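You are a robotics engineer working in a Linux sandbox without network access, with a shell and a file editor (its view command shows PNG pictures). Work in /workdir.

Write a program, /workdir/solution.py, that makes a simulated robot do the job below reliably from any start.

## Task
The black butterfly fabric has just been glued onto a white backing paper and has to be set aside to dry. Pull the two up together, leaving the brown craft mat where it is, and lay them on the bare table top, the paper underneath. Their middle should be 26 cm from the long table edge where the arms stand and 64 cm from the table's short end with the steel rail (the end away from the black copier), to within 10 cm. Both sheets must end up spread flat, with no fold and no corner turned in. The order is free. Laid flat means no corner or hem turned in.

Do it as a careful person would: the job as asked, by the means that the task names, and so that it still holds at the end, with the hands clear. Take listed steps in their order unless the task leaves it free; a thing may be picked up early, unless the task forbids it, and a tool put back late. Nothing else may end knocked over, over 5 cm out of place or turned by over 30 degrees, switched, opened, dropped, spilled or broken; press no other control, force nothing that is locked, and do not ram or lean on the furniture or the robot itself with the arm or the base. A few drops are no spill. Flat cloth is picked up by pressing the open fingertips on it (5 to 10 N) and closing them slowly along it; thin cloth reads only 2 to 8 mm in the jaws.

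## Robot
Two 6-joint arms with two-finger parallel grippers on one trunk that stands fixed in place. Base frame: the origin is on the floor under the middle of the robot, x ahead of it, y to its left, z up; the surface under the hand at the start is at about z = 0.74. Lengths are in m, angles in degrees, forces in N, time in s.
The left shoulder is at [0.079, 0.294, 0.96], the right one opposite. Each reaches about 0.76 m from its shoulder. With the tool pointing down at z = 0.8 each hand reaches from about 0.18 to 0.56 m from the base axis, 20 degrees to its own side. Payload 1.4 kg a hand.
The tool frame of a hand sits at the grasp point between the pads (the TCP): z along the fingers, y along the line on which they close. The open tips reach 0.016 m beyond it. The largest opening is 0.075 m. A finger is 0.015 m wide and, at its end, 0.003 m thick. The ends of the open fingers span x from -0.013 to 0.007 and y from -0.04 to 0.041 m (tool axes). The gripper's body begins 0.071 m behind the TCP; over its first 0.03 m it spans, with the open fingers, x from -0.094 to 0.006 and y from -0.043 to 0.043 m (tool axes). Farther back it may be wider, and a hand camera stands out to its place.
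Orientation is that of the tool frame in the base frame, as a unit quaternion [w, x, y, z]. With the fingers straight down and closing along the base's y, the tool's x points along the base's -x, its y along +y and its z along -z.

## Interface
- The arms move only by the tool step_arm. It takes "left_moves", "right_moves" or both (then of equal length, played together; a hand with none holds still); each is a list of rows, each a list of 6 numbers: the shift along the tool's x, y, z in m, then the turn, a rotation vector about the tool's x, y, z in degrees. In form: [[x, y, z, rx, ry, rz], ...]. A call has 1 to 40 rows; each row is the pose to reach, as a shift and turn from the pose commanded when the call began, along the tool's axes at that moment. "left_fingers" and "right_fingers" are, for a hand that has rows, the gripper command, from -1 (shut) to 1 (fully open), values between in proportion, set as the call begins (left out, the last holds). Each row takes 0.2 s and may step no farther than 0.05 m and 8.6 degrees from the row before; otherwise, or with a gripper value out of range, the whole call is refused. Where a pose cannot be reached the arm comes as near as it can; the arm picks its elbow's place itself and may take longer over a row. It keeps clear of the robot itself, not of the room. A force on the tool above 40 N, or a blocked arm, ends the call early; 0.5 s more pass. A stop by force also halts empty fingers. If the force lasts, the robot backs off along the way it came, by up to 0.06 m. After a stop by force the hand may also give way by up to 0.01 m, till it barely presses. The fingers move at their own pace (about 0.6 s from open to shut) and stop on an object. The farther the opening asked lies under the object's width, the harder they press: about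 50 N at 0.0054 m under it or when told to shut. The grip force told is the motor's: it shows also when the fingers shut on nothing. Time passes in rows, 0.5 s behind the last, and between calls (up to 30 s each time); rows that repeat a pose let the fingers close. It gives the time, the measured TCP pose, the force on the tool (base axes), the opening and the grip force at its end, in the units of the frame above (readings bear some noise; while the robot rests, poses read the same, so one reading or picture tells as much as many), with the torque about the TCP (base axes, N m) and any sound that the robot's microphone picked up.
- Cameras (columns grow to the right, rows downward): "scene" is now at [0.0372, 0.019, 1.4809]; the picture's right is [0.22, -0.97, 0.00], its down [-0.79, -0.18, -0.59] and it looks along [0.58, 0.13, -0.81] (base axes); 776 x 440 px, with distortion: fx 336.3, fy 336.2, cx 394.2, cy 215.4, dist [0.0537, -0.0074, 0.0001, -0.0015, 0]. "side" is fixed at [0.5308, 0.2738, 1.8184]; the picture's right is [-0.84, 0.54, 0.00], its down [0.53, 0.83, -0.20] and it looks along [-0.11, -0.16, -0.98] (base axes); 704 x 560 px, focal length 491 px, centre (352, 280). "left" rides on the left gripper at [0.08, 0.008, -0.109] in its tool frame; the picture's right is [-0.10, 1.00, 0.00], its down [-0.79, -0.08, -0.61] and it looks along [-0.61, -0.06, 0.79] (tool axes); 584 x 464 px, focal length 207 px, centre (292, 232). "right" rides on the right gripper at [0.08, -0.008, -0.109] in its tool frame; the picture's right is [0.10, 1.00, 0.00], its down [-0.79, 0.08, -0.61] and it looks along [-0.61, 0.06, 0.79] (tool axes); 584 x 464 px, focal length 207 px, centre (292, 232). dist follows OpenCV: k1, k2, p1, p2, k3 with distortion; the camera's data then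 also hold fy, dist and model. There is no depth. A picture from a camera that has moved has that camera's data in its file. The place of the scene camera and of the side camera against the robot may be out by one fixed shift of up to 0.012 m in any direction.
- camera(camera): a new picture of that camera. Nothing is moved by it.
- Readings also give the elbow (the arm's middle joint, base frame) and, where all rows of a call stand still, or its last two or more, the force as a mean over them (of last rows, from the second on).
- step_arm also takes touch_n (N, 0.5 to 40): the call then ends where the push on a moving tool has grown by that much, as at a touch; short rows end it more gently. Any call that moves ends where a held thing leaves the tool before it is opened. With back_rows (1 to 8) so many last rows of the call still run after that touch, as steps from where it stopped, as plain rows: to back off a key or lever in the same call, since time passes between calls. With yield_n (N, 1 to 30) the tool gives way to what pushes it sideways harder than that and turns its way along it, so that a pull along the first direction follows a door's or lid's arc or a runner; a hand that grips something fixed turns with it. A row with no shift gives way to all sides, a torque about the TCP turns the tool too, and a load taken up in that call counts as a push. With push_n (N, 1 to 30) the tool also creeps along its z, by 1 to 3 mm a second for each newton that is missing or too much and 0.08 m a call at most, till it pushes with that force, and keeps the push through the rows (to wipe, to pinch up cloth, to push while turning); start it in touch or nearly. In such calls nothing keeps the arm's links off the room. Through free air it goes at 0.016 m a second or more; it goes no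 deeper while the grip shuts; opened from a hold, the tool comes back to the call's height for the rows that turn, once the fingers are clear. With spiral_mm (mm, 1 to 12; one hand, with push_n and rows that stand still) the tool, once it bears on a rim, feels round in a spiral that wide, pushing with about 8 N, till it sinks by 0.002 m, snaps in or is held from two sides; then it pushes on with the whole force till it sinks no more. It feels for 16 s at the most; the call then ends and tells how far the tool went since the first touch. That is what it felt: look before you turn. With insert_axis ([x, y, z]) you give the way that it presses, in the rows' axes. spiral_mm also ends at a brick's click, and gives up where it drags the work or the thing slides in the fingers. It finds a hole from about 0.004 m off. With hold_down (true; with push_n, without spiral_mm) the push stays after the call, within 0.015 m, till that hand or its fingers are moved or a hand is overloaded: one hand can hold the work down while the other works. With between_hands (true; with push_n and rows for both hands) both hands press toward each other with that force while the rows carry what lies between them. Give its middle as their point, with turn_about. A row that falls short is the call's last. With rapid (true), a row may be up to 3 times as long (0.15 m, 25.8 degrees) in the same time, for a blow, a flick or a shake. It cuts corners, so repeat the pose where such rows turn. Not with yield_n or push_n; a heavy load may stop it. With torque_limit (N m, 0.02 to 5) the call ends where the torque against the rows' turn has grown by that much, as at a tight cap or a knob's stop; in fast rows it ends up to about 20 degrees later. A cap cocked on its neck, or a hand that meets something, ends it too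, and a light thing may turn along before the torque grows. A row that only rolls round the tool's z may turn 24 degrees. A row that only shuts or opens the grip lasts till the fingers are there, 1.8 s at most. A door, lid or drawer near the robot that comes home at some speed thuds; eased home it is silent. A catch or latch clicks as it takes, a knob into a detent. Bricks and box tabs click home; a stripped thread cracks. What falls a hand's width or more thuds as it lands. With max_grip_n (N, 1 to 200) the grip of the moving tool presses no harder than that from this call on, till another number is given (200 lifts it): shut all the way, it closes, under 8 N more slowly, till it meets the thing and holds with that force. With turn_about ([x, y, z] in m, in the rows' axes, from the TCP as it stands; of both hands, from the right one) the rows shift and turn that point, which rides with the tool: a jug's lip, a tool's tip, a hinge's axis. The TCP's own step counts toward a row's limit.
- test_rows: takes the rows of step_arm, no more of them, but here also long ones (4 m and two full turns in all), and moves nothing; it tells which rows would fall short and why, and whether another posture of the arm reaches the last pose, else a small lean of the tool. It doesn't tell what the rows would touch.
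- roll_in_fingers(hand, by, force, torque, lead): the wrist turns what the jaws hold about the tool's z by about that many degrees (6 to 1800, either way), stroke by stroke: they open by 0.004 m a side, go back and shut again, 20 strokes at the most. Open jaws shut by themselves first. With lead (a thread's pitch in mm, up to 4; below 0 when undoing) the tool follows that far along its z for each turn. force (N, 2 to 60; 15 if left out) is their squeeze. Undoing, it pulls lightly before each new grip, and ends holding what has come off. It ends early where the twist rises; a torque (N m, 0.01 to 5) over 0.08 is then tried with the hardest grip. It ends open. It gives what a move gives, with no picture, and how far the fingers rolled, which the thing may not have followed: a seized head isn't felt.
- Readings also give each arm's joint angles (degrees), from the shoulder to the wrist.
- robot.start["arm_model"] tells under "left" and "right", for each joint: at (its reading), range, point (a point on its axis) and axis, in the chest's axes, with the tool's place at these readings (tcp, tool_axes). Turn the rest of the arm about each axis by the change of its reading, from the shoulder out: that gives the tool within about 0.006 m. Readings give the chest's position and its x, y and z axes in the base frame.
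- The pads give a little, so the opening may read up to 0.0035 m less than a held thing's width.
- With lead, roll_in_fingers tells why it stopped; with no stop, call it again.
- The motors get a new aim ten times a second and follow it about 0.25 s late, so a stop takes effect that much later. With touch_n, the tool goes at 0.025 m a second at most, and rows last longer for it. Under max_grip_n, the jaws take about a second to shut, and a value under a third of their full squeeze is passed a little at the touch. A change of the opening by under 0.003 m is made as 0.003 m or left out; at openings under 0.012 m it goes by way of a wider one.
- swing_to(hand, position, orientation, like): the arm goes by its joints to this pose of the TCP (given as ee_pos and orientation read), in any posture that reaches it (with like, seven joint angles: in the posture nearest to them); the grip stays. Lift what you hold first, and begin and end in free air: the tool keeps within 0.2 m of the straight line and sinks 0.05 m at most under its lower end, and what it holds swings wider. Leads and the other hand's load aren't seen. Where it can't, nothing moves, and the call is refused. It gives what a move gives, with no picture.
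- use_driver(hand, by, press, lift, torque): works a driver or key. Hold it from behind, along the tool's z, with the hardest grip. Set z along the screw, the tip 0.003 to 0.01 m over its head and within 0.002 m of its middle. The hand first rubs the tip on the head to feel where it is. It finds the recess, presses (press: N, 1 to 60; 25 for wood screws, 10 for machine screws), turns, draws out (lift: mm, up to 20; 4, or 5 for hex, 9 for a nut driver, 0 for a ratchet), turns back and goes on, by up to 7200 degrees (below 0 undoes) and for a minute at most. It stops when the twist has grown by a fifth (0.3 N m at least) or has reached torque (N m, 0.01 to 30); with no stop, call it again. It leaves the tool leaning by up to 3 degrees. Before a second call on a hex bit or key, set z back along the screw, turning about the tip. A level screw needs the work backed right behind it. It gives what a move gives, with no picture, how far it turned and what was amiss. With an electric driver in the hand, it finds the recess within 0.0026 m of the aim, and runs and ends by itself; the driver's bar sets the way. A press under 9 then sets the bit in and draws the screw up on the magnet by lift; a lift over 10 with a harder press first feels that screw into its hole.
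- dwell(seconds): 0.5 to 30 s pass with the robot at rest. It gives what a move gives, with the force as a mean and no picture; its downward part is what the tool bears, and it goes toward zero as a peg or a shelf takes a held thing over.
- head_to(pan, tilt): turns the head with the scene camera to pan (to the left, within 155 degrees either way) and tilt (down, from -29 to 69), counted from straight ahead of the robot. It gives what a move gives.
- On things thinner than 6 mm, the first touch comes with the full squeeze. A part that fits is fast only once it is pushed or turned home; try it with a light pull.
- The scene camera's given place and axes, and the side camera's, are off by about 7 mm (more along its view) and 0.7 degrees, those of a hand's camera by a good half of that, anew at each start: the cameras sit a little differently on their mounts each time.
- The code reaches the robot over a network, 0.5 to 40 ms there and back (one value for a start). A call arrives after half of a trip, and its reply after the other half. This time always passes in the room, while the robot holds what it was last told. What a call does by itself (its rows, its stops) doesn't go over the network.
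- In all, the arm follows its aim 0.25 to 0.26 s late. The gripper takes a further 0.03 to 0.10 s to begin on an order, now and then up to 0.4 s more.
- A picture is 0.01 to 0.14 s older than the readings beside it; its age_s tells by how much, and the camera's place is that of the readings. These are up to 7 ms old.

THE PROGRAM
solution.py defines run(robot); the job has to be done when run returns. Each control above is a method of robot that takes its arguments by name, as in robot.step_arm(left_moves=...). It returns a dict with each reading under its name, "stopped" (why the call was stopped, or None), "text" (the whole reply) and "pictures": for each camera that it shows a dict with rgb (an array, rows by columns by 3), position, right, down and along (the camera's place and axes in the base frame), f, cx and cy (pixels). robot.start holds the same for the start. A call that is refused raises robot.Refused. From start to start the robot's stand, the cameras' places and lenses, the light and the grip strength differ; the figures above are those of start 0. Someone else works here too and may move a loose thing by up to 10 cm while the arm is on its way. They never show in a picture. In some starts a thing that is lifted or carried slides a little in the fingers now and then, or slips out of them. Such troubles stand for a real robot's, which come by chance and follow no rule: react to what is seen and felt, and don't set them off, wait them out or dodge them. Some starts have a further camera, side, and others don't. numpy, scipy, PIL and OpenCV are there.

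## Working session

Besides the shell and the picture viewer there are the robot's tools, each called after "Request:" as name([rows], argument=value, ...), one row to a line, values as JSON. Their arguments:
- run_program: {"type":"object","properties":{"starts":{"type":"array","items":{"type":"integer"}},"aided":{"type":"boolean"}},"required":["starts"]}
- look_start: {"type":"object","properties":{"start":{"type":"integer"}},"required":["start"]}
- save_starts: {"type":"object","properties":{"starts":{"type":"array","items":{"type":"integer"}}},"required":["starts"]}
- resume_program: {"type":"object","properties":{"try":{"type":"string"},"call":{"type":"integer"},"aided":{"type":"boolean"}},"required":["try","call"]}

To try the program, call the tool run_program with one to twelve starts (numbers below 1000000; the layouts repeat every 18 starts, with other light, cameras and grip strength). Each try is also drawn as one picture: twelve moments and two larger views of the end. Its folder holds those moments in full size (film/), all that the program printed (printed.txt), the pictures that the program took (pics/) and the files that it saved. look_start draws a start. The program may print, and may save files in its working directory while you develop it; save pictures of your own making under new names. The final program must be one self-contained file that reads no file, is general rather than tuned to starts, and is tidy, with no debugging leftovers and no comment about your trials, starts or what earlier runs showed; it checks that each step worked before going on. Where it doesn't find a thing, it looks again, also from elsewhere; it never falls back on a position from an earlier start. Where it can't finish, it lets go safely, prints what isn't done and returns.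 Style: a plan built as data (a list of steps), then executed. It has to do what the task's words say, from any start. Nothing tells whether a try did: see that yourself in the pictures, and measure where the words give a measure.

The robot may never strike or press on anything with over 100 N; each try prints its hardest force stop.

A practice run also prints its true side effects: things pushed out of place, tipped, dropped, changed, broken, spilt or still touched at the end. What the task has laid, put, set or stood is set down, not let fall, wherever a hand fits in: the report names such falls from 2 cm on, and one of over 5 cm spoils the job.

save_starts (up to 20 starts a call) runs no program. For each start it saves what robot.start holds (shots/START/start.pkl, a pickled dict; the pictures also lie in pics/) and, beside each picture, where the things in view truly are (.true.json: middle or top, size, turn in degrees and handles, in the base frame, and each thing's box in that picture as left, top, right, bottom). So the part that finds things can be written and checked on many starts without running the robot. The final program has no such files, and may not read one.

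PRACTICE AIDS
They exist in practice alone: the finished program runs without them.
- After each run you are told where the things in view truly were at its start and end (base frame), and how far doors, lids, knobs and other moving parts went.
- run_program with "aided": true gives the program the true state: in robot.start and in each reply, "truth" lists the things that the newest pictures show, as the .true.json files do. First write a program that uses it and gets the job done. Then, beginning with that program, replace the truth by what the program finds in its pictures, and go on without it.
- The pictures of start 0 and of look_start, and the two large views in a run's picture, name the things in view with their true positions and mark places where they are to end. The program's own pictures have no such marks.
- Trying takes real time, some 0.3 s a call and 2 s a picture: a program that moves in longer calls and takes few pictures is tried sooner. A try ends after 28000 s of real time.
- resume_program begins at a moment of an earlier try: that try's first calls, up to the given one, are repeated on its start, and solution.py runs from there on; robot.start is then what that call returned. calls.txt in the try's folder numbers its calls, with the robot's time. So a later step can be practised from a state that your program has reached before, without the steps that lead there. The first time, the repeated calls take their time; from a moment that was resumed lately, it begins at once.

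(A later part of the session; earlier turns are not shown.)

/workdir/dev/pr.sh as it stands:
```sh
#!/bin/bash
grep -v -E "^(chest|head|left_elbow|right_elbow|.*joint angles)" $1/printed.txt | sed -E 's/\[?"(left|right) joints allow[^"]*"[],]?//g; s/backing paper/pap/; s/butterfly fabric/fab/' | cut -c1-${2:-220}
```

```bash
cd /workdir; ls; ls runs | tail -12; cat dev/lib.py; cat dev/e12.py
```

```text
dev
pics
runs
shots
solution.py
start0
012_start0
012_start12
012_start15
012_start3
012_start6
012_start9
013_start0
013_start12
013_start15
013_start3
013_start6
013_start9
import numpy as np, json
from scipy.spatial.transform import Rotation as Rot, Slerp
from PIL import Image
DOWN = np.array([[-1.,0,0],[0,1,0],[0,0,-1]])
def RZ(d): return Rot.from_euler('z',d,degrees=True).as_matrix()
def RY(d): return Rot.from_euler('y',d,degrees=True).as_matrix()
def RX(d): return Rot.from_euler('x',d,degrees=True).as_matrix()
class Bot:
    def __init__(s, robot):
        s.r=robot; s.last=robot.start; s.n=0
    def pose(s,h):
        q=s.last[h+'_orientation']
        return np.array(s.last[h+'_ee_pos'],float), Rot.from_quat([q[1],q[2],q[3],q[0]]).as_matrix()
    def log(s,tag,rep,full=False):
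        s.last={**s.last,**rep}
        if full: print('##',tag,rep['text']); return
        t=f"## {tag} t={rep.get('time_s')} stop={rep.get('stopped')}"
        for h in ('left','right'):
            p,R=s.pose(h)
            t+=f"\n     {h} p={p.round(4).tolist()} z={R[:,2].round(3).tolist()} y={R[:,1].round(3).tolist()} F={s.last[h+'_ft_force']} M={s.last[h+'_ft_torque']} w={s.last[h+'_grip_width']} g={s.last[h+'_grip_force']}"
        extra=[l for l in rep['text'].split('\n') if not l.startswith(('time_s','left_','right_','chest','head'))]
        print(t, extra if extra else '')
    def move(s, tag='', left=None, right=None, step=0.04, turn=8.0, hold=0, full=False, **kw):
        goals={h:g for h,g in (('left',left),('right',right)) if g is not None}
        d={}; n=1
        for h,g in goals.items():
            p,R=s.pose(h)
            gp,gR=g
            dp=np.zeros(3) if gp is None else R.T@(np.array(gp)-p)
            dr=np.zeros(3) if gR is None else Rot.from_matrix(R.T@gR).as_rotvec(degrees=True)
            d[h]=np.r_[dp,dr]
            n=max(n,int(np.ceil(np.linalg.norm(dp)/step)),int(np.ceil(np.linalg.norm(dr)/turn)))
        n=min(n,40-hold)
        for h in d:
            kw[h+'_moves']=[(d[h]*min(1,(i+1)/n)).tolist() for i in range(n+hold)]
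        rep=s.r.step_arm(**kw); s.log(tag,rep,full); return rep
    def rel(s, tag='', left=None, right=None, **kw):
        g={}
        for h,v in (('left',left),('right',right)):
            if v is not None: g[h]=(s.pose(h)[0]+np.array(v),None)
        return s.move(tag,**g,**kw)
    def snap(s,tag,cams=('scene','side')):
        out={}
        for c in cams:
            try: rep=s.r.camera(camera=c)
            except s.r.Refused as e: print('refused',c,e); continue
            out[c]=rep['pictures'][c]
            Image.fromarray(out[c]['rgb']).save(f'x{s.n:02d}_{tag}_{c}.png')
            json.dump({k:(v.tolist() if hasattr(v,'tolist') else v) for k,v in out[c].items() if k!='rgb'},open(f'x{s.n:02d}_{tag}_{c}.json','w'))
            if 'truth' in rep and c==cams[0]:
                for th in rep['truth']:
                    if 'own_corners' in th: print('    T',tag,th['name'],th['centre'],th['own_corners'],'top',th['top_z'],'open',th['lies_open'])
        s.n+=1
        return out
def tilted(az,t,roll=0): return RZ(az)@RY(-t)@RZ(roll)@DOWN
def down_axis(b,h): return (b.pose(h)[1].T@np.array([0,0,-1.])).tolist()
def truth(b,name='backing paper'):
    rep=b.r.camera(camera='side')
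    th=[t for t in rep['truth'] if t['name']==name][0]
    return np.array(th['own_corners']),th
def cmd(w): return w/0.0375-1
def imbalance(b,h):
    R=b.pose(h)[1]
    return float(np.dot(b.last[h+'_ft_torque'],R[:,0]))/max(0.08,10*b.last[h+'_grip_width']/2)
def press(b,h,tag,turn=0.0,n=3,force=10,**kw):
    kw[h+'_moves']=[[0,0,0,turn,0,0]]*n
    b.log(f'{tag} turn={turn:.2f}',b.r.step_arm(push_n=force,**kw))
def level(b,h,tol=0.35,gain=1.6,tries=8):
    prev=0
    for i in range(tries):
        m=imbalance(b,h)
        if abs(m)<tol: return True
        if m*prev<0: gain*=0.65
        press(b,h,'level',gain*np.clip(m,-1,1)); prev=m
    return False
def preslide(b,dy=0.19,dx=0.03):
    b.r.head_to(pan=0,tilt=58)
    RL=tilted(-47,20)
    b.move('above',left=([0.41,-0.075,0.80],RL),right=([0.41,-0.425,0.80],DOWN),left_fingers=-1,right_fingers=-1)
    b.move('above',left=([0.41,-0.075,0.768],RL),right=([0.41,-0.425,0.766],DOWN),hold=1)
    b.rel('pushR',right=[0,0,0],hold=8,push_n=10,hold_down=True)
    b.rel('pushL',left=[0,0,0],hold=6,push_n=3,insert_axis=down_axis(b,'left'))
    b.rel('slide',left=[dx,dy,0],step=0.015,push_n=3,insert_axis=down_axis(b,'left'))
    b.rel('up',left=[0,0,0.08],right=[0,0,0.12])
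def variant(robot,starts):
    X={0:(0.3462,0.1913),3:(0.3076,0.1282),6:(0.3368,0.2046),9:(0.3606,0.1568),12:(0.3566,0.1711),15:(0.308,0.1261)}
    p=robot.start['left_ee_pos']
    v=starts.index(min(starts,key=lambda k:np.hypot(X[k][0]-p[0],X[k][1]-p[1]))); print('variant',v); return v
UP=np.array([0,0,1.])
def scoop(psi,phi):
    z=RZ(psi)@np.array([np.cos(np.radians(phi)),0,-np.sin(np.radians(phi))])
    x=RZ(psi)@np.array([0,-1,0.]); return np.array([x,np.cross(z,x),z]).T
def imbalance(b,h):
    R=b.pose(h)[1]; a=np.cross(R[:,1],-UP)
    return float(np.dot(b.last[h+'_ft_torque'],a))/max(0.08,10*b.last[h+'_grip_width']/2)
def press(b,h,tag,turn=0.0,n=3,force=10,**kw):
    R=b.pose(h)[1]; a=R.T@np.cross(R[:,1],-UP)*turn
    kw[h+'_moves']=[[0,0,0,*a.tolist()]]*n
    b.log(f'{tag} turn={turn:.2f}',b.r.step_arm(push_n=force,insert_axis=down_axis(b,h),**kw))
def toe(w): return np.array([-0.003,w/2+0.003,0.016])
def toe_at(b):
    p,R=b.pose('left'); return p+R@toe(b.last['left_grip_width'])
def run(robot):
    b=Bot(robot)
    v=variant(robot,[3,6,9,12,15,0])
    inside,close,bite,phi,psi=[(0.035,0.012,0.015,35,-80),(0.035,0.012,0.022,35,-80),(0.05,0.012,0.015,35,-80),(0.05,0.012,0.024,35,-80),(0.035,0.015,0.018,32,-90),(0.04,0.010,0.015,35,-72)][v]
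    preslide(b,dy=0.18,dx=0.02)
    b.snap('slid',('side',))
    C,_=truth(b)
    mid=(C[0]+C[1])/2; e=(C[0]-C[1])/np.linalg.norm(C[0]-C[1]); n=np.array([-e[1],e[0],0])
    yaw=np.degrees(np.arctan2(e[1],e[0]))
    mid=mid-0.015*e
    RR=RZ(yaw)@RX(30)@RZ(90)@DOWN; P=mid-n*inside
    w=0.03
    RL=scoop(yaw+psi,phi); ahead=RZ(yaw+psi)@[1,0,0]
    def lp(back,h): return mid-ahead*back+UP*h-RL@toe(w)
    b.move('clear',left=(lp(0.12,0.08),RL),left_fingers=cmd(w),right=([0.40,-0.3,0.86],RZ(45)@DOWN),right_fingers=1)
    b.move('above',left=(lp(0.05,0.03),RL),right=([P[0],P[1],0.80],RR))
    b.move('above',left=(lp(0.04,0.015),RL),right=([P[0],P[1],0.768],RR),hold=1)
    b.snap('above',('left','right','scene','side'))
    press(b,'right','push',n=9)
    level(b,'right')
    press(b,'right','hump',0.6*np.clip(imbalance(b,'right'),-1,1),n=3,right_fingers=cmd(0.075-close),hold_down=True)
    b.snap('hump',('left','right','side'))
    press(b,'left','table',n=6,force=2)
    z0=toe_at(b)[2]; print('toe',toe_at(b))
    b.snap('table',('left',))
    C,_=truth(b); pr,Rr=b.pose('right'); e=(C[0]-C[1])/np.linalg.norm(C[0]-C[1]); n=np.array([-e[1],e[0],0])
    mid=pr+Rr@[0.007,0,0.016]; mid=mid+n*np.dot(C[1]-mid,n); mid[2]=z0
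    b.move('aim',left=(lp(0.025,0.012),RL),hold=1); print('toe',toe_at(b),mid)
    b.move('aim',left=(lp(0.012,0.002),RL),hold=1); print('toe',toe_at(b),mid)
    b.snap('aim',('left',))
    b.move('in',left=(lp(-bite,0.002),RL),step=0.008,hold=1); print('toe',toe_at(b),mid)
    b.snap('in',('left','right','side'))
    b.rel('upR',right=[0.004,0.006,0.08],step=0.02)
    b.snap('free',('left','right'))
    b.rel('close',left=[0,0,0.005],hold=3,left_fingers=-1)
    b.snap('closed',('left','right'))
    p,R=b.pose('left')
    b.move('lift',left=(p+[0,0.03,0.10],R),right=([0.35,-0.25,0.9],RZ(45)@DOWN),step=0.025)
    b.snap('lift',('left','side','scene'))
    R2=scoop(-68,35)
    b.move('carry',left=([0.48,0.385,0.83],R2),step=0.025)
    b.snap('carry',('left','side','scene'))
    b.move('lower',left=([0.485,0.41,0.775],R2),step=0.02,hold=1)
    b.snap('lower',('left','side'))
    p,R=b.pose('left')
    b.move('open',left=(p-R[:,1]*0.008,R),hold=2,left_fingers=cmd(0.02))
    b.rel('out',left=-R[:,2]*0.07,step=0.012)
    b.snap('end',('left','side','scene'))
```

```bash
cd /workdir; cat dev/vis.py; cat dev/mont.py; cat dev/sh.sh; cat dev/kin.py; ls runs/013_start9
```

```text
import numpy as np, cv2, json
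from PIL import Image
from scipy.spatial.transform import Rotation as Rot
def load(f):
    c=json.load(open(f[:-4]+'.json')); c={k:(np.array(v) if isinstance(v,list) else v) for k,v in c.items()}
    c['rgb']=np.array(Image.open(f).convert('RGB')); return c
def project(c,P):
    R=np.array([c['right'],c['down'],c['along']]); Q=(P-c['position'])@R.T
    z=np.maximum(Q[...,2],1e-3); x=Q[...,0]/z; y=Q[...,1]/z
    if c.get('dist') is not None:
        k1,k2,p1,p2,k3=c['dist']; r2=np.minimum(x*x+y*y,4); s=1+k1*r2+k2*r2**2+k3*r2**3
        x,y=x*s+2*p1*x*y+p2*(r2+2*x*x), y*s+p1*(r2+2*y*y)+2*p2*x*y
    return np.stack([c['cx']+c['f']*x,c['cy']+c.get('fy',c['f'])*y],-1)
def ortho(c,x0=0.1,x1=1.1,y0=-0.8,y1=1.1,res=0.002,z=0.74):
    xs=np.arange(x1,x0,-res); ys=np.arange(y1,y0,-res)
    P=np.stack(np.broadcast_arrays(xs[:,None],ys[None,:],z),-1)
    uv=project(c,P).astype(np.float32)
    return cv2.remap(c['rgb'],uv[...,0],uv[...,1],cv2.INTER_LINEAR)
def truepose(hand,ref,box=(0.2,0.7,-0.5,0.1),res=0.001):
    x0,x1,y0,y1=box
    A=ortho(ref,*box,res); B=ortho(hand,*box,res)
    sift=cv2.SIFT_create(); 
    ka,da=sift.detectAndCompute(cv2.cvtColor(A,cv2.COLOR_RGB2GRAY),None); kb,db=sift.detectAndCompute(cv2.cvtColor(B,cv2.COLOR_RGB2GRAY),None)
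    m=[a for a,b in cv2.BFMatcher().knnMatch(db,da,k=2) if a.distance<0.8*b.distance]
    w=lambda k:[x1-k.pt[1]*res,y1-k.pt[0]*res,0.74]
    P=np.array([w(ka[a.trainIdx]) for a in m]); uv=project(hand,np.array([w(kb[a.queryIdx]) for a in m]))
    K=np.array([[hand['f'],0,hand['cx']],[0,hand['f'],hand['cy']],[0,0,1.]])
    R0=np.array([hand['right'],hand['down'],hand['along']])
    H,inl=cv2.findHomography(uv,P[:,:2]*1000,cv2.RANSAC,2.5); inl=np.flatnonzero(inl)
    ok,rv,tv=cv2.solvePnP(P[inl],uv[inl],K,None,cv2.Rodrigues(R0)[0],(-R0@hand['position']).reshape(3,1),True)
    R=cv2.Rodrigues(rv)[0]; pos=-R.T@tv.ravel()
    return len(m),len(inl),(pos-hand['position']).round(4),Rot.from_matrix(R.T@R0).as_rotvec(degrees=True).round(2),R.T@R0,pos
if __name__=='__main__':
    d='/workdir/runs/002_start0/'
    for ref in ('x00_clear_side.png','x00_clear_scene.png'):
      for f in ('pics/000_right.png','x02_above_right.png'):
        r=truepose(load(d+f),load(d+ref)); print(ref,f,r[:4])
    Image.fromarray(np.vstack([ortho(load(d+'x00_clear_scene.png')),ortho(load(d+'x00_clear_side.png'))])).save('/tmp/m.png')
import sys,glob
from PIL import Image, ImageDraw
cols=int(sys.argv[1]); W=int(sys.argv[2]); fs=[]
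for a in sys.argv[3:]: fs+=sorted(glob.glob(a))
ims=[Image.open(f).convert('RGB') for f in fs]
ims=[i.resize((W,int(i.height*W/i.width)),Image.LANCZOS) for i in ims]
H=max(i.height for i in ims)
M=Image.new('RGB',(W*cols,H*((len(ims)+cols-1)//cols)))
for k,(i,f) in enumerate(zip(ims,fs)):
    ImageDraw.Draw(i).text((4,4),'/'.join(f.split('/')[-2:]),fill=(255,0,255))
    M.paste(i,((k%cols)*W,(k//cols)*H))
M.save('/tmp/m.png')
#!/bin/bash
dev/pr.sh $1 400 | grep -v -E "${2:-right p|craft mat| fab }" | awk '/^##/{printf "%s",$0; next} {print}' | sed -E 's/ +/ /g; s/stop=None//; s/y=\[[^]]*\] //; s/left p=//; s/stop=stopped in row ([0-9]+) \(([a-z]+) hand\): (.{30})[^[]*/STOP \1 \3 /; s/, /,/g'
import numpy as np, pickle
from scipy.spatial.transform import Rotation as Rot
from scipy.optimize import least_squares
from lib import *
S=pickle.load(open('/workdir/shots/0/start.pkl','rb'))
CH=np.array(S['chest position'])
J=[0,1,3,4,5,6]
def fk(h,q,allp=False):
    m=S['arm_model'][h]; R=np.eye(3); t=np.zeros(3); pts=[]
    for k,j in enumerate(J):
        a=np.array(m['axis'][j]); p=np.array(m['point'][j])
        pts.append(R@p+t+CH)
        r=Rot.from_rotvec(a/np.linalg.norm(a)*np.radians(q[k]-m['at'][j])).as_matrix()
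        t=t+R@(p-r@p); R=R@r
    P=R@np.array(m['tcp'])+t+CH; O=R@np.array(m['tool_axes']).T
    return (P,O,pts) if allp else (P,O)
def ik(h,p,R,q0=None):
    m=S['arm_model'][h]; rng=np.array(m['range'])[J]
    def res(q):
        P,O=fk(h,q); return np.r_[(P-p)*100,Rot.from_matrix(O.T@R).as_rotvec()*20]
    best=None
    for s in ([q0] if q0 is not None else [np.array(m['at'])[J],[0,60,80,-30,90,0],[0,40,120,-60,90,0]]):
        r=least_squares(res,np.clip(s,rng[:,0]+.1,rng[:,1]-.1),bounds=(rng[:,0],rng[:,1]))
        if best is None or r.cost<best.cost: best=r
        if r.cost<1e-4: break
    return best.x, np.sqrt(2*best.cost)
if __name__=='__main__':
    print(fk('right',[26.9,50.0,82.2,48.2,90.0,27.1]))
    for tilt in (0,20,40,60,80,90):
        ok=[]
        for r in np.arange(0.05,0.8,0.02):
            q,e=ik('right',np.array([0.06+r,-0.3,0.757]),RY(-tilt)@DOWN)
            if e<0.05: ok.append((round(r,2),q.round().tolist()))
        print(tilt,ok[0],ok[-1])
calls.txt
film
film.png
pics
printed.txt
solution.py
x00_slid_side.json
x00_slid_side.png
x01_above_left.json
x01_above_left.png
x01_above_right.json
x01_above_right.png
x01_above_scene.json
x01_above_scene.png
x01_above_side.json
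x01_above_side.png
x02_hump_left.json
x02_hump_left.png
x02_hump_right.json
x02_hump_right.png
x02_hump_side.json
x02_hump_side.png
x03_table_left.json
x03_table_left.png
x04_aim_left.json
x04_aim_left.png
x05_in_left.json
x05_in_left.png
x05_in_right.json
x05_in_right.png
x05_in_side.json
x05_in_side.png
x06_free_left.json
x06_free_left.png
x06_free_right.json
x06_free_right.png
x07_closed_left.json
x07_closed_left.png
x07_closed_right.json
x07_closed_right.png
x08_lift_left.json
x08_lift_left.png
x08_lift_scene.json
x08_lift_scene.png
x08_lift_side.json
x08_lift_side.png
x09_carry_left.json
x09_carry_left.png
x09_carry_scene.json
x09_carry_scene.png
x09_carry_side.json
x09_carry_side.png
x10_lower_left.json
x10_lower_left.png
x10_lower_side.json
x10_lower_side.png
x11_end_left.json
x11_end_left.png
x11_end_scene.json
x11_end_scene.png
x11_end_side.json
x11_end_side.png
```

```bash
cd /workdir; python3 dev/mont.py 4 480 'runs/013_start9/x0[1-7]*_left.png' 'runs/013_start9/x02*_right.png' 'runs/013_start9/x0[89]*_left.png' 'runs/013_start9/x1*_left.png'; dev/sh.sh runs/013_start9 | cut -c1-260
```

```text
variant 2
## above t=3.9  [0.4105,-0.0728,0.8038] z=[0.234,-0.248,-0.94] F=[-7.6,8.5,0.2] M=[0.0,0.02,0.0] w=0.0 g=41.3
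## above t=4.8  [0.4133,-0.0777,0.77] z=[0.241,-0.259,-0.935] F=[0.5,-0.3,1.2] M=[0.04,0.01,0.04] w=0.0 g=42.5
## pushR t=7.2  [0.4131,-0.0776,0.7698] z=[0.241,-0.259,-0.935] F=[0.0,-0.4,1.9] M=[0.08,0.02,0.01] w=0.0 g=41.3
## pushL t=9.1  [0.4142,-0.0798,0.7589] z=[0.246,-0.266,-0.932] F=[-0.9,1.5,4.9] M=[0.05,0.06,0.02] w=0.0 g=42.0
## slide t=12.2  [0.4652,0.069,0.7554] z=[0.342,-0.368,-0.865] F=[2.4,-4.4,7.3] M=[-0.05,0.02,0.08] w=0.0 g=41.9
## up t=13.4  [0.4387,0.0925,0.7949] z=[0.219,-0.256,-0.942] F=[2.8,-1.5,-2.9] M=[-0.05,-0.02,-0.02] w=0.0 g=41.5
 T slid pap [0.433,-0.048,0.74] [[0.59,0.125,0.74],[0.276,0.126,0.74],[0.275,-0.221,0.74],[0.589,-0.223,0.74]] top 0.74 open 1.0
## clear t=16.3  [0.3944,0.2477,0.8509] z=[0.15,-0.801,-0.58] F=[-5.9,-2.8,1.6] M=[0.14,-0.01,-0.04] w=0.0299 g=0.0
## above t=19.0  [0.4091,0.1763,0.798] z=[0.151,-0.811,-0.565] F=[-3.8,0.2,2.7] M=[0.05,-0.06,-0.04] w=0.0299 g=0.0
## above t=19.9  [0.4048,0.1669,0.778] z=[0.129,-0.809,-0.573] F=[-1.5,-0.1,1.9] M=[-0.02,0.02,-0.06] w=0.0299 g=0.1
 T above pap [0.433,-0.048,0.74] [[0.59,0.125,0.74],[0.276,0.126,0.74],[0.275,-0.221,0.74],[0.589,-0.223,0.74]] top 0.74 open 1.0
## push turn=0.00 t=23.1  [0.4048,0.1669,0.778] z=[0.129,-0.809,-0.573] F=[-1.5,0.6,1.0] M=[-0.06,0.03,-0.01] w=0.0299 g=0.0
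## level turn=0.85 t=24.2  [0.4049,0.1669,0.778] z=[0.129,-0.809,-0.573] F=[-2.6,0.4,1.2] M=[-0.04,0.01,-0.01] w=0.0299 g=0.1
## hump turn=-0.18 t=25.4  [0.4049,0.1669,0.778] z=[0.129,-0.809,-0.573] F=[-0.8,0.7,0.7] M=[-0.05,0.01,-0.03] w=0.0299 g=0.0
 T hump pap [0.444,-0.027,0.742] [[0.608,0.138,0.74],[0.303,0.156,0.74],[0.277,-0.191,0.74],[0.591,-0.209,0.74]] top 0.753 open 1.0
## table turn=0.00 t=27.7  [0.4042,0.1665,0.7647] z=[0.127,-0.809,-0.573] F=[-3.6,-0.2,3.9] M=[0.07,-0.01,0.02] w=0.0299 g=0.0
toe [0.40728528 0.16416151 0.74077898]
 T table pap [0.446,-0.025,0.742] [[0.609,0.141,0.74],[0.304,0.158,0.74],[0.279,-0.188,0.74],[0.592,-0.207,0.74]] top 0.753 open 1.0
## aim t=28.9  [0.4306,0.1774,0.7733] z=[0.138,-0.809,-0.572] F=[-2.6,-1.0,2.3] M=[-0.08,0.02,0.0] w=0.0299 g=0.0
toe [0.43395356 0.17507986 0.74941333] [0.43661901 0.15060812 0.74077898]
## aim t=29.8  [0.4351,0.1669,0.7686] z=[0.149,-0.807,-0.572] F=[0.7,0.2,0.5] M=[-0.03,0.01,0.0] w=0.0299 g=0.0
toe [0.43887621 0.1646601 0.74476881] [0.43661901 0.15060812 0.74077898]
 T aim pap [0.446,-0.023,0.742] [[0.61,0.142,0.74],[0.305,0.159,0.74],[0.279,-0.187,0.74],[0.593,-0.205,0.74]] top 0.753 open 1.0
## in t=31.5  [0.4343,0.1383,0.7647] z=[0.14,-0.804,-0.577] F=[0.7,1.3,2.3] M=[-0.1,0.01,-0.02] w=0.0299 g=0.2
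toe [0.43774529 0.13615965 0.7408096 ] [0.43661901 0.15060812 0.74077898]
 T in pap [0.446,-0.023,0.742] [[0.61,0.142,0.74],[0.305,0.16,0.74],[0.28,-0.187,0.74],[0.593,-0.205,0.74]] top 0.756 open 1.0
## upR t=33.7  [0.4343,0.1383,0.7646] z=[0.14,-0.804,-0.577] F=[-0.4,1.3,2.4] M=[0.03,0.01,-0.01] w=0.0299 g=0.1
 T free pap [0.438,-0.037,0.741] [[0.598,0.135,0.74],[0.285,0.139,0.743],[0.279,-0.209,0.74],[0.593,-0.213,0.74]] top 0.753 open 1.0
## close t=35.4  [0.4326,0.1383,0.7649] z=[0.135,-0.804,-0.58] F=[-0.3,0.7,0.3] M=[0.0,-0.06,-0.03] w=0.0016 g=53.8
 T closed pap [0.438,-0.037,0.742] [[0.596,0.136,0.746],[0.283,0.136,0.759],[0.279,-0.21,0.74],[0.593,-0.212,0.74]] top 0.762 open 1.0
## lift t=39.2  [0.4289,0.1663,0.8572] z=[0.121,-0.797,-0.592] F=[-0.3,-1.5,-2.9] M=[0.09,-0.04,0.02] w=0.0016 g=53.7
 T lift pap [0.418,0.022,0.765] [[0.589,0.164,0.823],[0.279,0.168,0.866],[0.248,-0.132,0.74],[0.562,-0.154,0.74]] top 0.866 open 0.9
## carry t=42.4  [0.4827,0.3848,0.8381] z=[0.319,-0.763,-0.563] F=[-8.4,-7.3,0.8] M=[0.08,-0.02,0.01] w=0.0016 g=54.1
 T carry pap [0.507,0.235,0.758] [[0.642,0.412,0.813],[0.335,0.364,0.831],[0.371,0.048,0.74],[0.683,0.087,0.74]] top 0.836 open 0.94
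## lower t=44.6  [0.4868,0.4088,0.7783] z=[0.312,-0.763,-0.566] F=[-4.9,-4.5,2.2] M=[0.0,-0.07,0.03] w=0.0016 g=54.5
 T lower pap [0.514,0.238,0.743] [[0.649,0.425,0.767],[0.339,0.39,0.763],[0.378,0.048,0.74],[0.69,0.084,0.74]] top 0.774 open 1.0
## open t=46.2  [0.4863,0.406,0.7783] z=[0.303,-0.765,-0.568] F=[4.2,4.5,-1.2] M=[-0.06,-0.02,-0.04] w=0.0205 g=0.0
## out t=47.9  [0.4673,0.4572,0.8256] z=[0.312,-0.763,-0.566] F=[-6.3,-6.7,0.4] M=[-0.04,-0.07,0.05] w=0.0205 g=0.1
 T end pap [0.514,0.238,0.741] [[0.649,0.429,0.741],[0.338,0.393,0.744],[0.378,0.047,0.74],[0.69,0.084,0.74]] top 0.753 open 1.0
```

View /tmp/m.png

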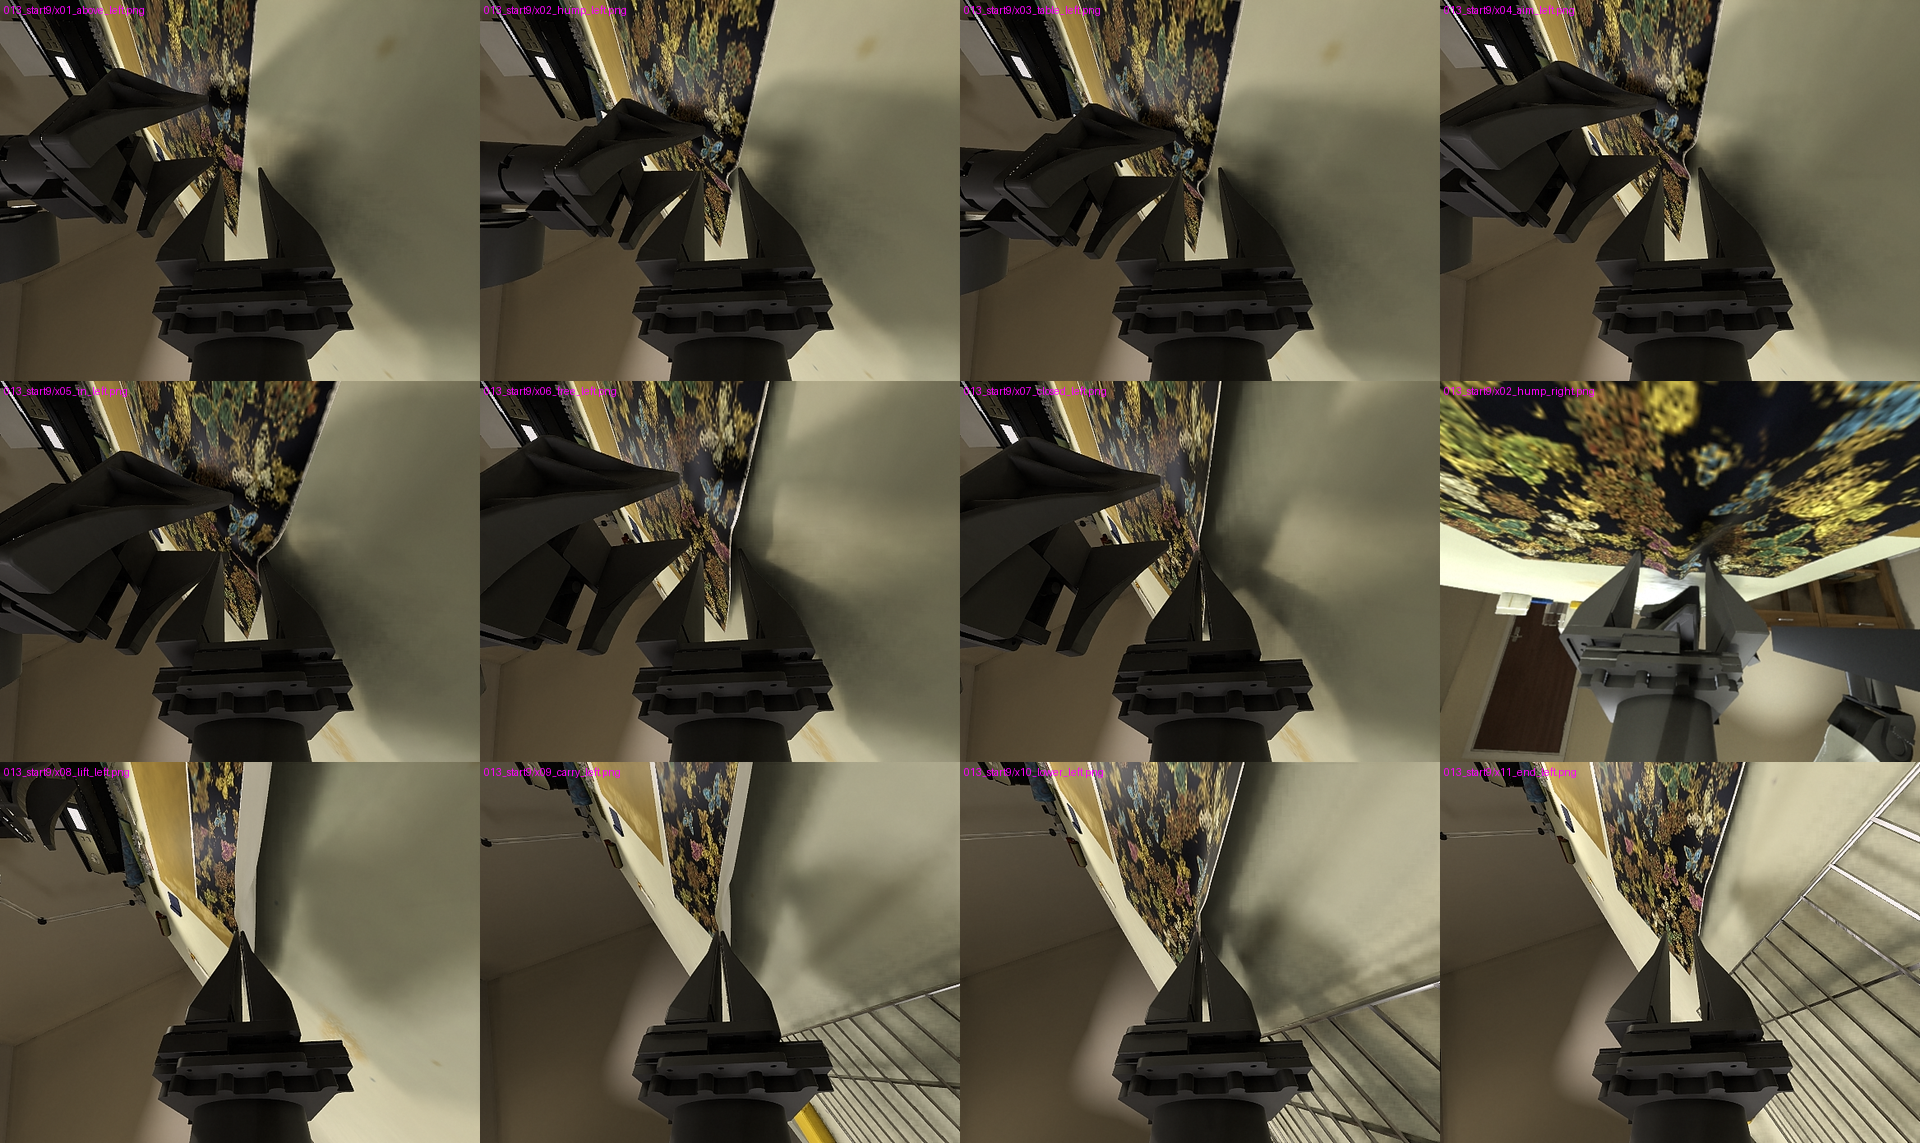

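```bash
cd /workdir; python3 - <<'E'
from PIL import Image, ImageDraw
import glob
rows=[]
M=Image.new('RGB',(6*320,5*300))
for r,s in enumerate([6,15,0,3,12]):
    fs=[f for t in ('x01','x02','x04','x05','x06','x07') for f in glob.glob(f'runs/013_start{s}/{t}*_left.png')]
    for c,f in enumerate(fs):
        im=Image.open(f).convert('RGB').crop((200,110,400,297)).resize((320,300),Image.LANCZOS)
        ImageDraw.Draw(im).text((4,4),f'{s} '+f.split('/')[-1],fill=(255,0,255))
        M.paste(im,(c*320,r*300))
M.save('/tmp/m.png')
E
for s in 6 15 0; do echo == $s; dev/sh.sh runs/013_start$s 'craft mat| fab ' | grep -E -A1 'push turn|level|hump|T (above|table|aim|in|free|closed)|^toe' | grep -v '^--' | cut -c1-330 | head -22; done
```

```text
== 6
 T above pap [0.439,-0.05,0.74] [[0.581,0.136,0.74],[0.268,0.111,0.74],[0.296,-0.236,0.74],[0.609,-0.21,0.74]] top 0.74 open 1.0
## push turn=0.00 t=22.8  [0.3959,0.1624,0.7805] z=[0.206,-0.794,-0.572] F=[-1.1,1.2,2.1] M=[-0.04,-0.01,-0.04] w=0.03 g=0.0
 right p=[0.418,0.0992,0.7584] z=[-0.031,0.529,-0.848] F=[-4.2,-4.6,7.1] M=[-0.1,0.11,0.0] w=0.0751 g=0.0 
## hump turn=-0.19 t=23.9  [0.3959,0.1624,0.7805] z=[0.206,-0.794,-0.572] F=[-0.3,1.2,1.9] M=[-0.03,0.03,-0.05] w=0.03 g=0.0
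 right p=[0.4183,0.1015,0.7569] z=[-0.037,0.539,-0.842] F=[-4.3,-4.4,7.9] M=[-0.09,0.16,0.07] w=0.0629 g=0.2 
 T hump pap [0.44,-0.04,0.74] [[0.593,0.138,0.74],[0.279,0.13,0.74],[0.288,-0.218,0.74],[0.602,-0.21,0.74]] top 0.741 open 1.0
## table turn=0.00 t=26.1  [0.3938,0.1623,0.764] z=[0.202,-0.795,-0.572] F=[-2.0,1.5,3.8] M=[0.15,-0.04,0.02] w=0.03 g=0.0
toe [0.39728943 0.16028226 0.74006775]
 T table pap [0.441,-0.037,0.74] [[0.595,0.139,0.74],[0.282,0.135,0.74],[0.286,-0.212,0.74],[0.6,-0.209,0.74]] top 0.741 open 1.0
## aim t=27.2  [0.4086,0.1635,0.772] z=[0.203,-0.789,-0.58] F=[-1.1,-0.7,0.7] M=[-0.03,0.0,-0.02] w=0.03 g=0.0
toe [0.4119626 0.16169622 0.74803254] [0.41975797 0.13731616 0.74006775]
## aim t=28.2  [0.4147,0.1509,0.7693] z=[0.214,-0.793,-0.57] F=[-2.2,0.6,3.2] M=[-0.05,0.0,-0.02] w=0.03 g=0.1
toe [0.41865809 0.1489462 0.74543546] [0.41975797 0.13731616 0.74006775]
 T aim pap [0.441,-0.034,0.74] [[0.598,0.14,0.74],[0.284,0.14,0.74],[0.284,-0.207,0.74],[0.598,-0.208,0.74]] top 0.741 open 1.0
## in t=30.1  [0.4212,0.1258,0.7659] z=[0.206,-0.791,-0.577] F=[-3.2,6.2,3.1] M=[-0.14,-0.07,0.06] w=0.03 g=0.0
toe [0.4242807 0.12387067 0.74190444] [0.41975797 0.13731616 0.74006775]
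 T in pap [0.44,-0.037,0.74] [[0.602,0.131,0.74],[0.288,0.141,0.74],[0.277,-0.206,0.74],[0.591,-0.216,0.74]] top 0.741 open 1.0
## upR t=32.1  [0.4198,0.1187,0.7662] z=[0.196,-0.797,-0.571] F=[-4.2,1.0,3.8] M=[-0.05,-0.04,-0.03] w=0.03 g=0.0
 T free pap [0.441,-0.045,0.74] [[0.6,0.127,0.74],[0.286,0.131,0.74],[0.282,-0.217,0.74],[0.596,-0.221,0.74]] top 0.74 open 1.0
## close t=33.7  [0.4202,0.1181,0.7664] z=[0.195,-0.797,-0.571] F=[0.2,0.8,-1.3] M=[-0.07,-0.05,-0.03] w=0.0 g=41.3
 T closed pap [0.441,-0.045,0.74] [[0.6,0.127,0.74],[0.286,0.131,0.74],[0.282,-0.217,0.74],[0.596,-0.221,0.74]] top 0.74 open 1.0
## lift t=37.5  [0.4177,0.1458,0.8592] z=[0.191,-0.783,-0.592] F=[-0.4,-0.7,-3.4] M=[0.09,-0.01,0.06] w=0.0 g=41.2
== 15
 T above pap [0.431,-0.054,0.74] [[0.587,0.121,0.74],[0.273,0.119,0.74],[0.275,-0.229,0.74],[0.589,-0.227,0.74]] top 0.74 open 1.0
## push turn=0.00 t=22.5  [0.4109,0.1637,0.7784] z=[0.005,-0.851,-0.525] F=[-2.0,-0.1,2.4] M=[0.08,-0.03,-0.02] w=0.03 g=0.1
 right p=[0.4212,0.097,0.7544] z=[0.011,0.535,-0.845] F=[-0.6,-1.5,6.8] M=[-0.08,0.09,0.07] w=0.075 g=0.1 
## hump turn=-0.15 t=23.6  [0.4108,0.1637,0.7784] z=[0.002,-0.851,-0.525] F=[-1.8,-0.6,1.8] M=[0.05,0.01,0.01] w=0.03 g=0.1
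 right p=[0.4219,0.0998,0.7533] z=[0.003,0.546,-0.838] F=[-5.5,-4.7,7.5] M=[0.04,0.17,0.04] w=0.06 g=0.4 
 T hump pap [0.434,-0.045,0.74] [[0.599,0.121,0.74],[0.286,0.137,0.74],[0.268,-0.211,0.74],[0.582,-0.226,0.74]] top 0.74 open 1.0
## table turn=0.00 t=25.9  [0.4085,0.1635,0.7632] z=[0.002,-0.853,-0.522] F=[-4.7,0.7,3.4] M=[0.07,0.01,-0.04] w=0.03 g=0.1
toe [0.41125281 0.15926226 0.73946261]
 T table pap [0.434,-0.039,0.74] [[0.604,0.123,0.74],[0.29,0.146,0.74],[0.265,-0.201,0.74],[0.578,-0.224,0.74]] top 0.74 open 1.0
## aim t=27.0  [0.4257,0.1644,0.7737] z=[0.006,-0.851,-0.525] F=[-2.2,-0.5,2.3] M=[0.02,0.03,0.0] w=0.03 g=0.0
toe [0.42874336 0.16026326 0.74998028] [0.42773389 0.13651561 0.73946261]
## aim t=28.0  [0.4268,0.1519,0.766] z=[0.01,-0.849,-0.528] F=[0.3,0.8,2.2] M=[-0.03,0.0,-0.06] w=0.03 g=0.0
toe [0.43001123 0.14782661 0.74229145] [0.42773389 0.13651561 0.73946261]
 T aim pap [0.435,-0.037,0.74] [[0.605,0.124,0.74],[0.292,0.149,0.74],[0.264,-0.198,0.74],[0.577,-0.223,0.74]] top 0.74 open 1.0
## in t=29.7  [0.4265,0.1346,0.7638] z=[0.016,-0.847,-0.532] F=[3.3,7.4,1.2] M=[0.03,0.02,0.06] w=0.0297 g=0.0
toe [0.4290149 0.13063062 0.74010313] [0.42773389 0.13651561 0.73946261]
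 T in pap [0.423,-0.04,0.742] [[0.604,0.109,0.74],[0.298,0.153,0.766],[0.242,-0.188,0.74],[0.552,-0.235,0.74]] top 0.766 open 1.0
## upR t=31.7  [0.4259,0.1269,0.7638] z=[0.007,-0.848,-0.529] F=[3.1,2.7,0.9] M=[0.06,0.02,0.0] w=0.0298 g=0.0
 T free pap [0.417,-0.054,0.74] [[0.599,0.094,0.74],[0.288,0.142,0.74],[0.235,-0.202,0.74],[0.545,-0.25,0.74]] top 0.742 open 1.0
## close t=33.4  [0.4197,0.1229,0.7611] z=[-0.005,-0.847,-0.531] F=[2.9,1.2,-2.6] M=[-0.06,0.02,-0.03] w=0.0 g=45.5
 T closed pap [0.417,-0.054,0.74] [[0.599,0.094,0.74],[0.288,0.142,0.74],[0.235,-0.202,0.74],[0.545,-0.25,0.74]] top 0.742 open 1.0
## lift t=37.2  [0.4161,0.1515,0.8589] z=[-0.017,-0.845,-0.535] F=[-1.4,-1.7,-1.7] M=[-0.03,0.01,0.03] w=0.0 g=45.0
== 0
 T above pap [0.443,-0.049,0.74] [[0.585,0.137,0.74],[0.273,0.112,0.74],[0.301,-0.235,0.74],[0.614,-0.209,0.74]] top 0.74 open 1.0
## push turn=0.00 t=22.6  [0.3927,0.1613,0.7767] z=[0.314,-0.758,-0.572] F=[-0.5,0.6,1.7] M=[-0.02,0.02,-0.05] w=0.03 g=0.1
 right p=[0.4205,0.0934,0.7615] z=[-0.034,0.528,-0.849] F=[-2.3,-3.4,8.6] M=[-0.16,0.29,0.09] w=0.075 g=0.2 
## level turn=-1.29 t=23.8  [0.3927,0.1613,0.7767] z=[0.314,-0.758,-0.572] F=[-2.3,0.8,2.6] M=[-0.01,-0.02,-0.01] w=0.03 g=0.1
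 right p=[0.4216,0.0962,0.7606] z=[-0.051,0.536,-0.843] F=[-5.1,-4.9,10.2] M=[-0.13,0.1,0.04] w=0.075 g=0.5 
## hump turn=-0.18 t=24.9  [0.3927,0.1613,0.7767] z=[0.314,-0.758,-0.572] F=[-2.0,0.4,0.8] M=[-0.03,-0.02,-0.02] w=0.03 g=0.0
 right p=[0.4262,0.1012,0.7611] z=[-0.038,0.555,-0.831] F=[-3.9,-4.5,8.6] M=[-0.1,0.24,0.05] w=0.065 g=0.1 
 T hump pap [0.452,-0.033,0.741] [[0.595,0.151,0.74],[0.283,0.129,0.74],[0.307,-0.218,0.74],[0.621,-0.195,0.74]] top 0.745 open 1.0
## table turn=0.00 t=27.2  [0.3912,0.1613,0.769] z=[0.311,-0.763,-0.566] F=[-4.3,1.1,6.5] M=[0.12,-0.02,0.04] w=0.0299 g=0.1
toe [0.39477182 0.15952825 0.745098 ]
 T table pap [0.452,-0.033,0.741] [[0.595,0.152,0.74],[0.283,0.13,0.74],[0.307,-0.217,0.74],[0.62,-0.195,0.74]] top 0.744 open 1.0
## aim t=28.3  [0.4105,0.164,0.7754] z=[0.315,-0.754,-0.577] F=[-1.2,-0.4,0.5] M=[-0.05,0.01,-0.01] w=0.03 g=0.1
toe [0.41427985 0.16266143 0.75146423] [0.4237779 0.13992665 0.745098 ]
## aim t=29.2  [0.4156,0.1533,0.7728] z=[0.314,-0.755,-0.576] F=[-3.1,-0.4,2.5] M=[0.0,0.05,0.0] w=0.03 g=0.0
toe [0.41963382 0.15202008 0.74890251] [0.4237779 0.13992665 0.745098 ]
 T aim pap [0.451,-0.033,0.741] [[0.596,0.152,0.74],[0.283,0.13,0.74],[0.307,-0.217,0.74],[0.62,-0.195,0.74]] top 0.744 open 1.0
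## in t=30.9  [0.4256,0.1275,0.7711] z=[0.314,-0.758,-0.572] F=[-2.9,1.5,2.0] M=[0.01,0.01,-0.06] w=0.03 g=0.1
toe [0.42936609 0.12600233 0.74717149] [0.4237779 0.13992665 0.745098 ]
 T in pap [0.451,-0.033,0.741] [[0.596,0.152,0.74],[0.283,0.13,0.74],[0.307,-0.217,0.74],[0.62,-0.195,0.74]] top 0.744 open 1.0
## upR t=33.0  [0.4257,0.1274,0.7711] z=[0.314,-0.758,-0.572] F=[-2.1,0.7,2.7] M=[-0.02,0.01,-0.04] w=0.03 g=0.1
 T free pap [0.449,-0.038,0.741] [[0.593,0.146,0.74],[0.28,0.125,0.74],[0.304,-0.222,0.74],[0.617,-0.201,0.74]] top 0.744 open 1.0
## close t=34.7  [0.4258,0.1272,0.7713] z=[0.311,-0.756,-0.576] F=[0.4,0.3,-0.6] M=[-0.02,-0.01,-0.04] w=0.0 g=38.5
```

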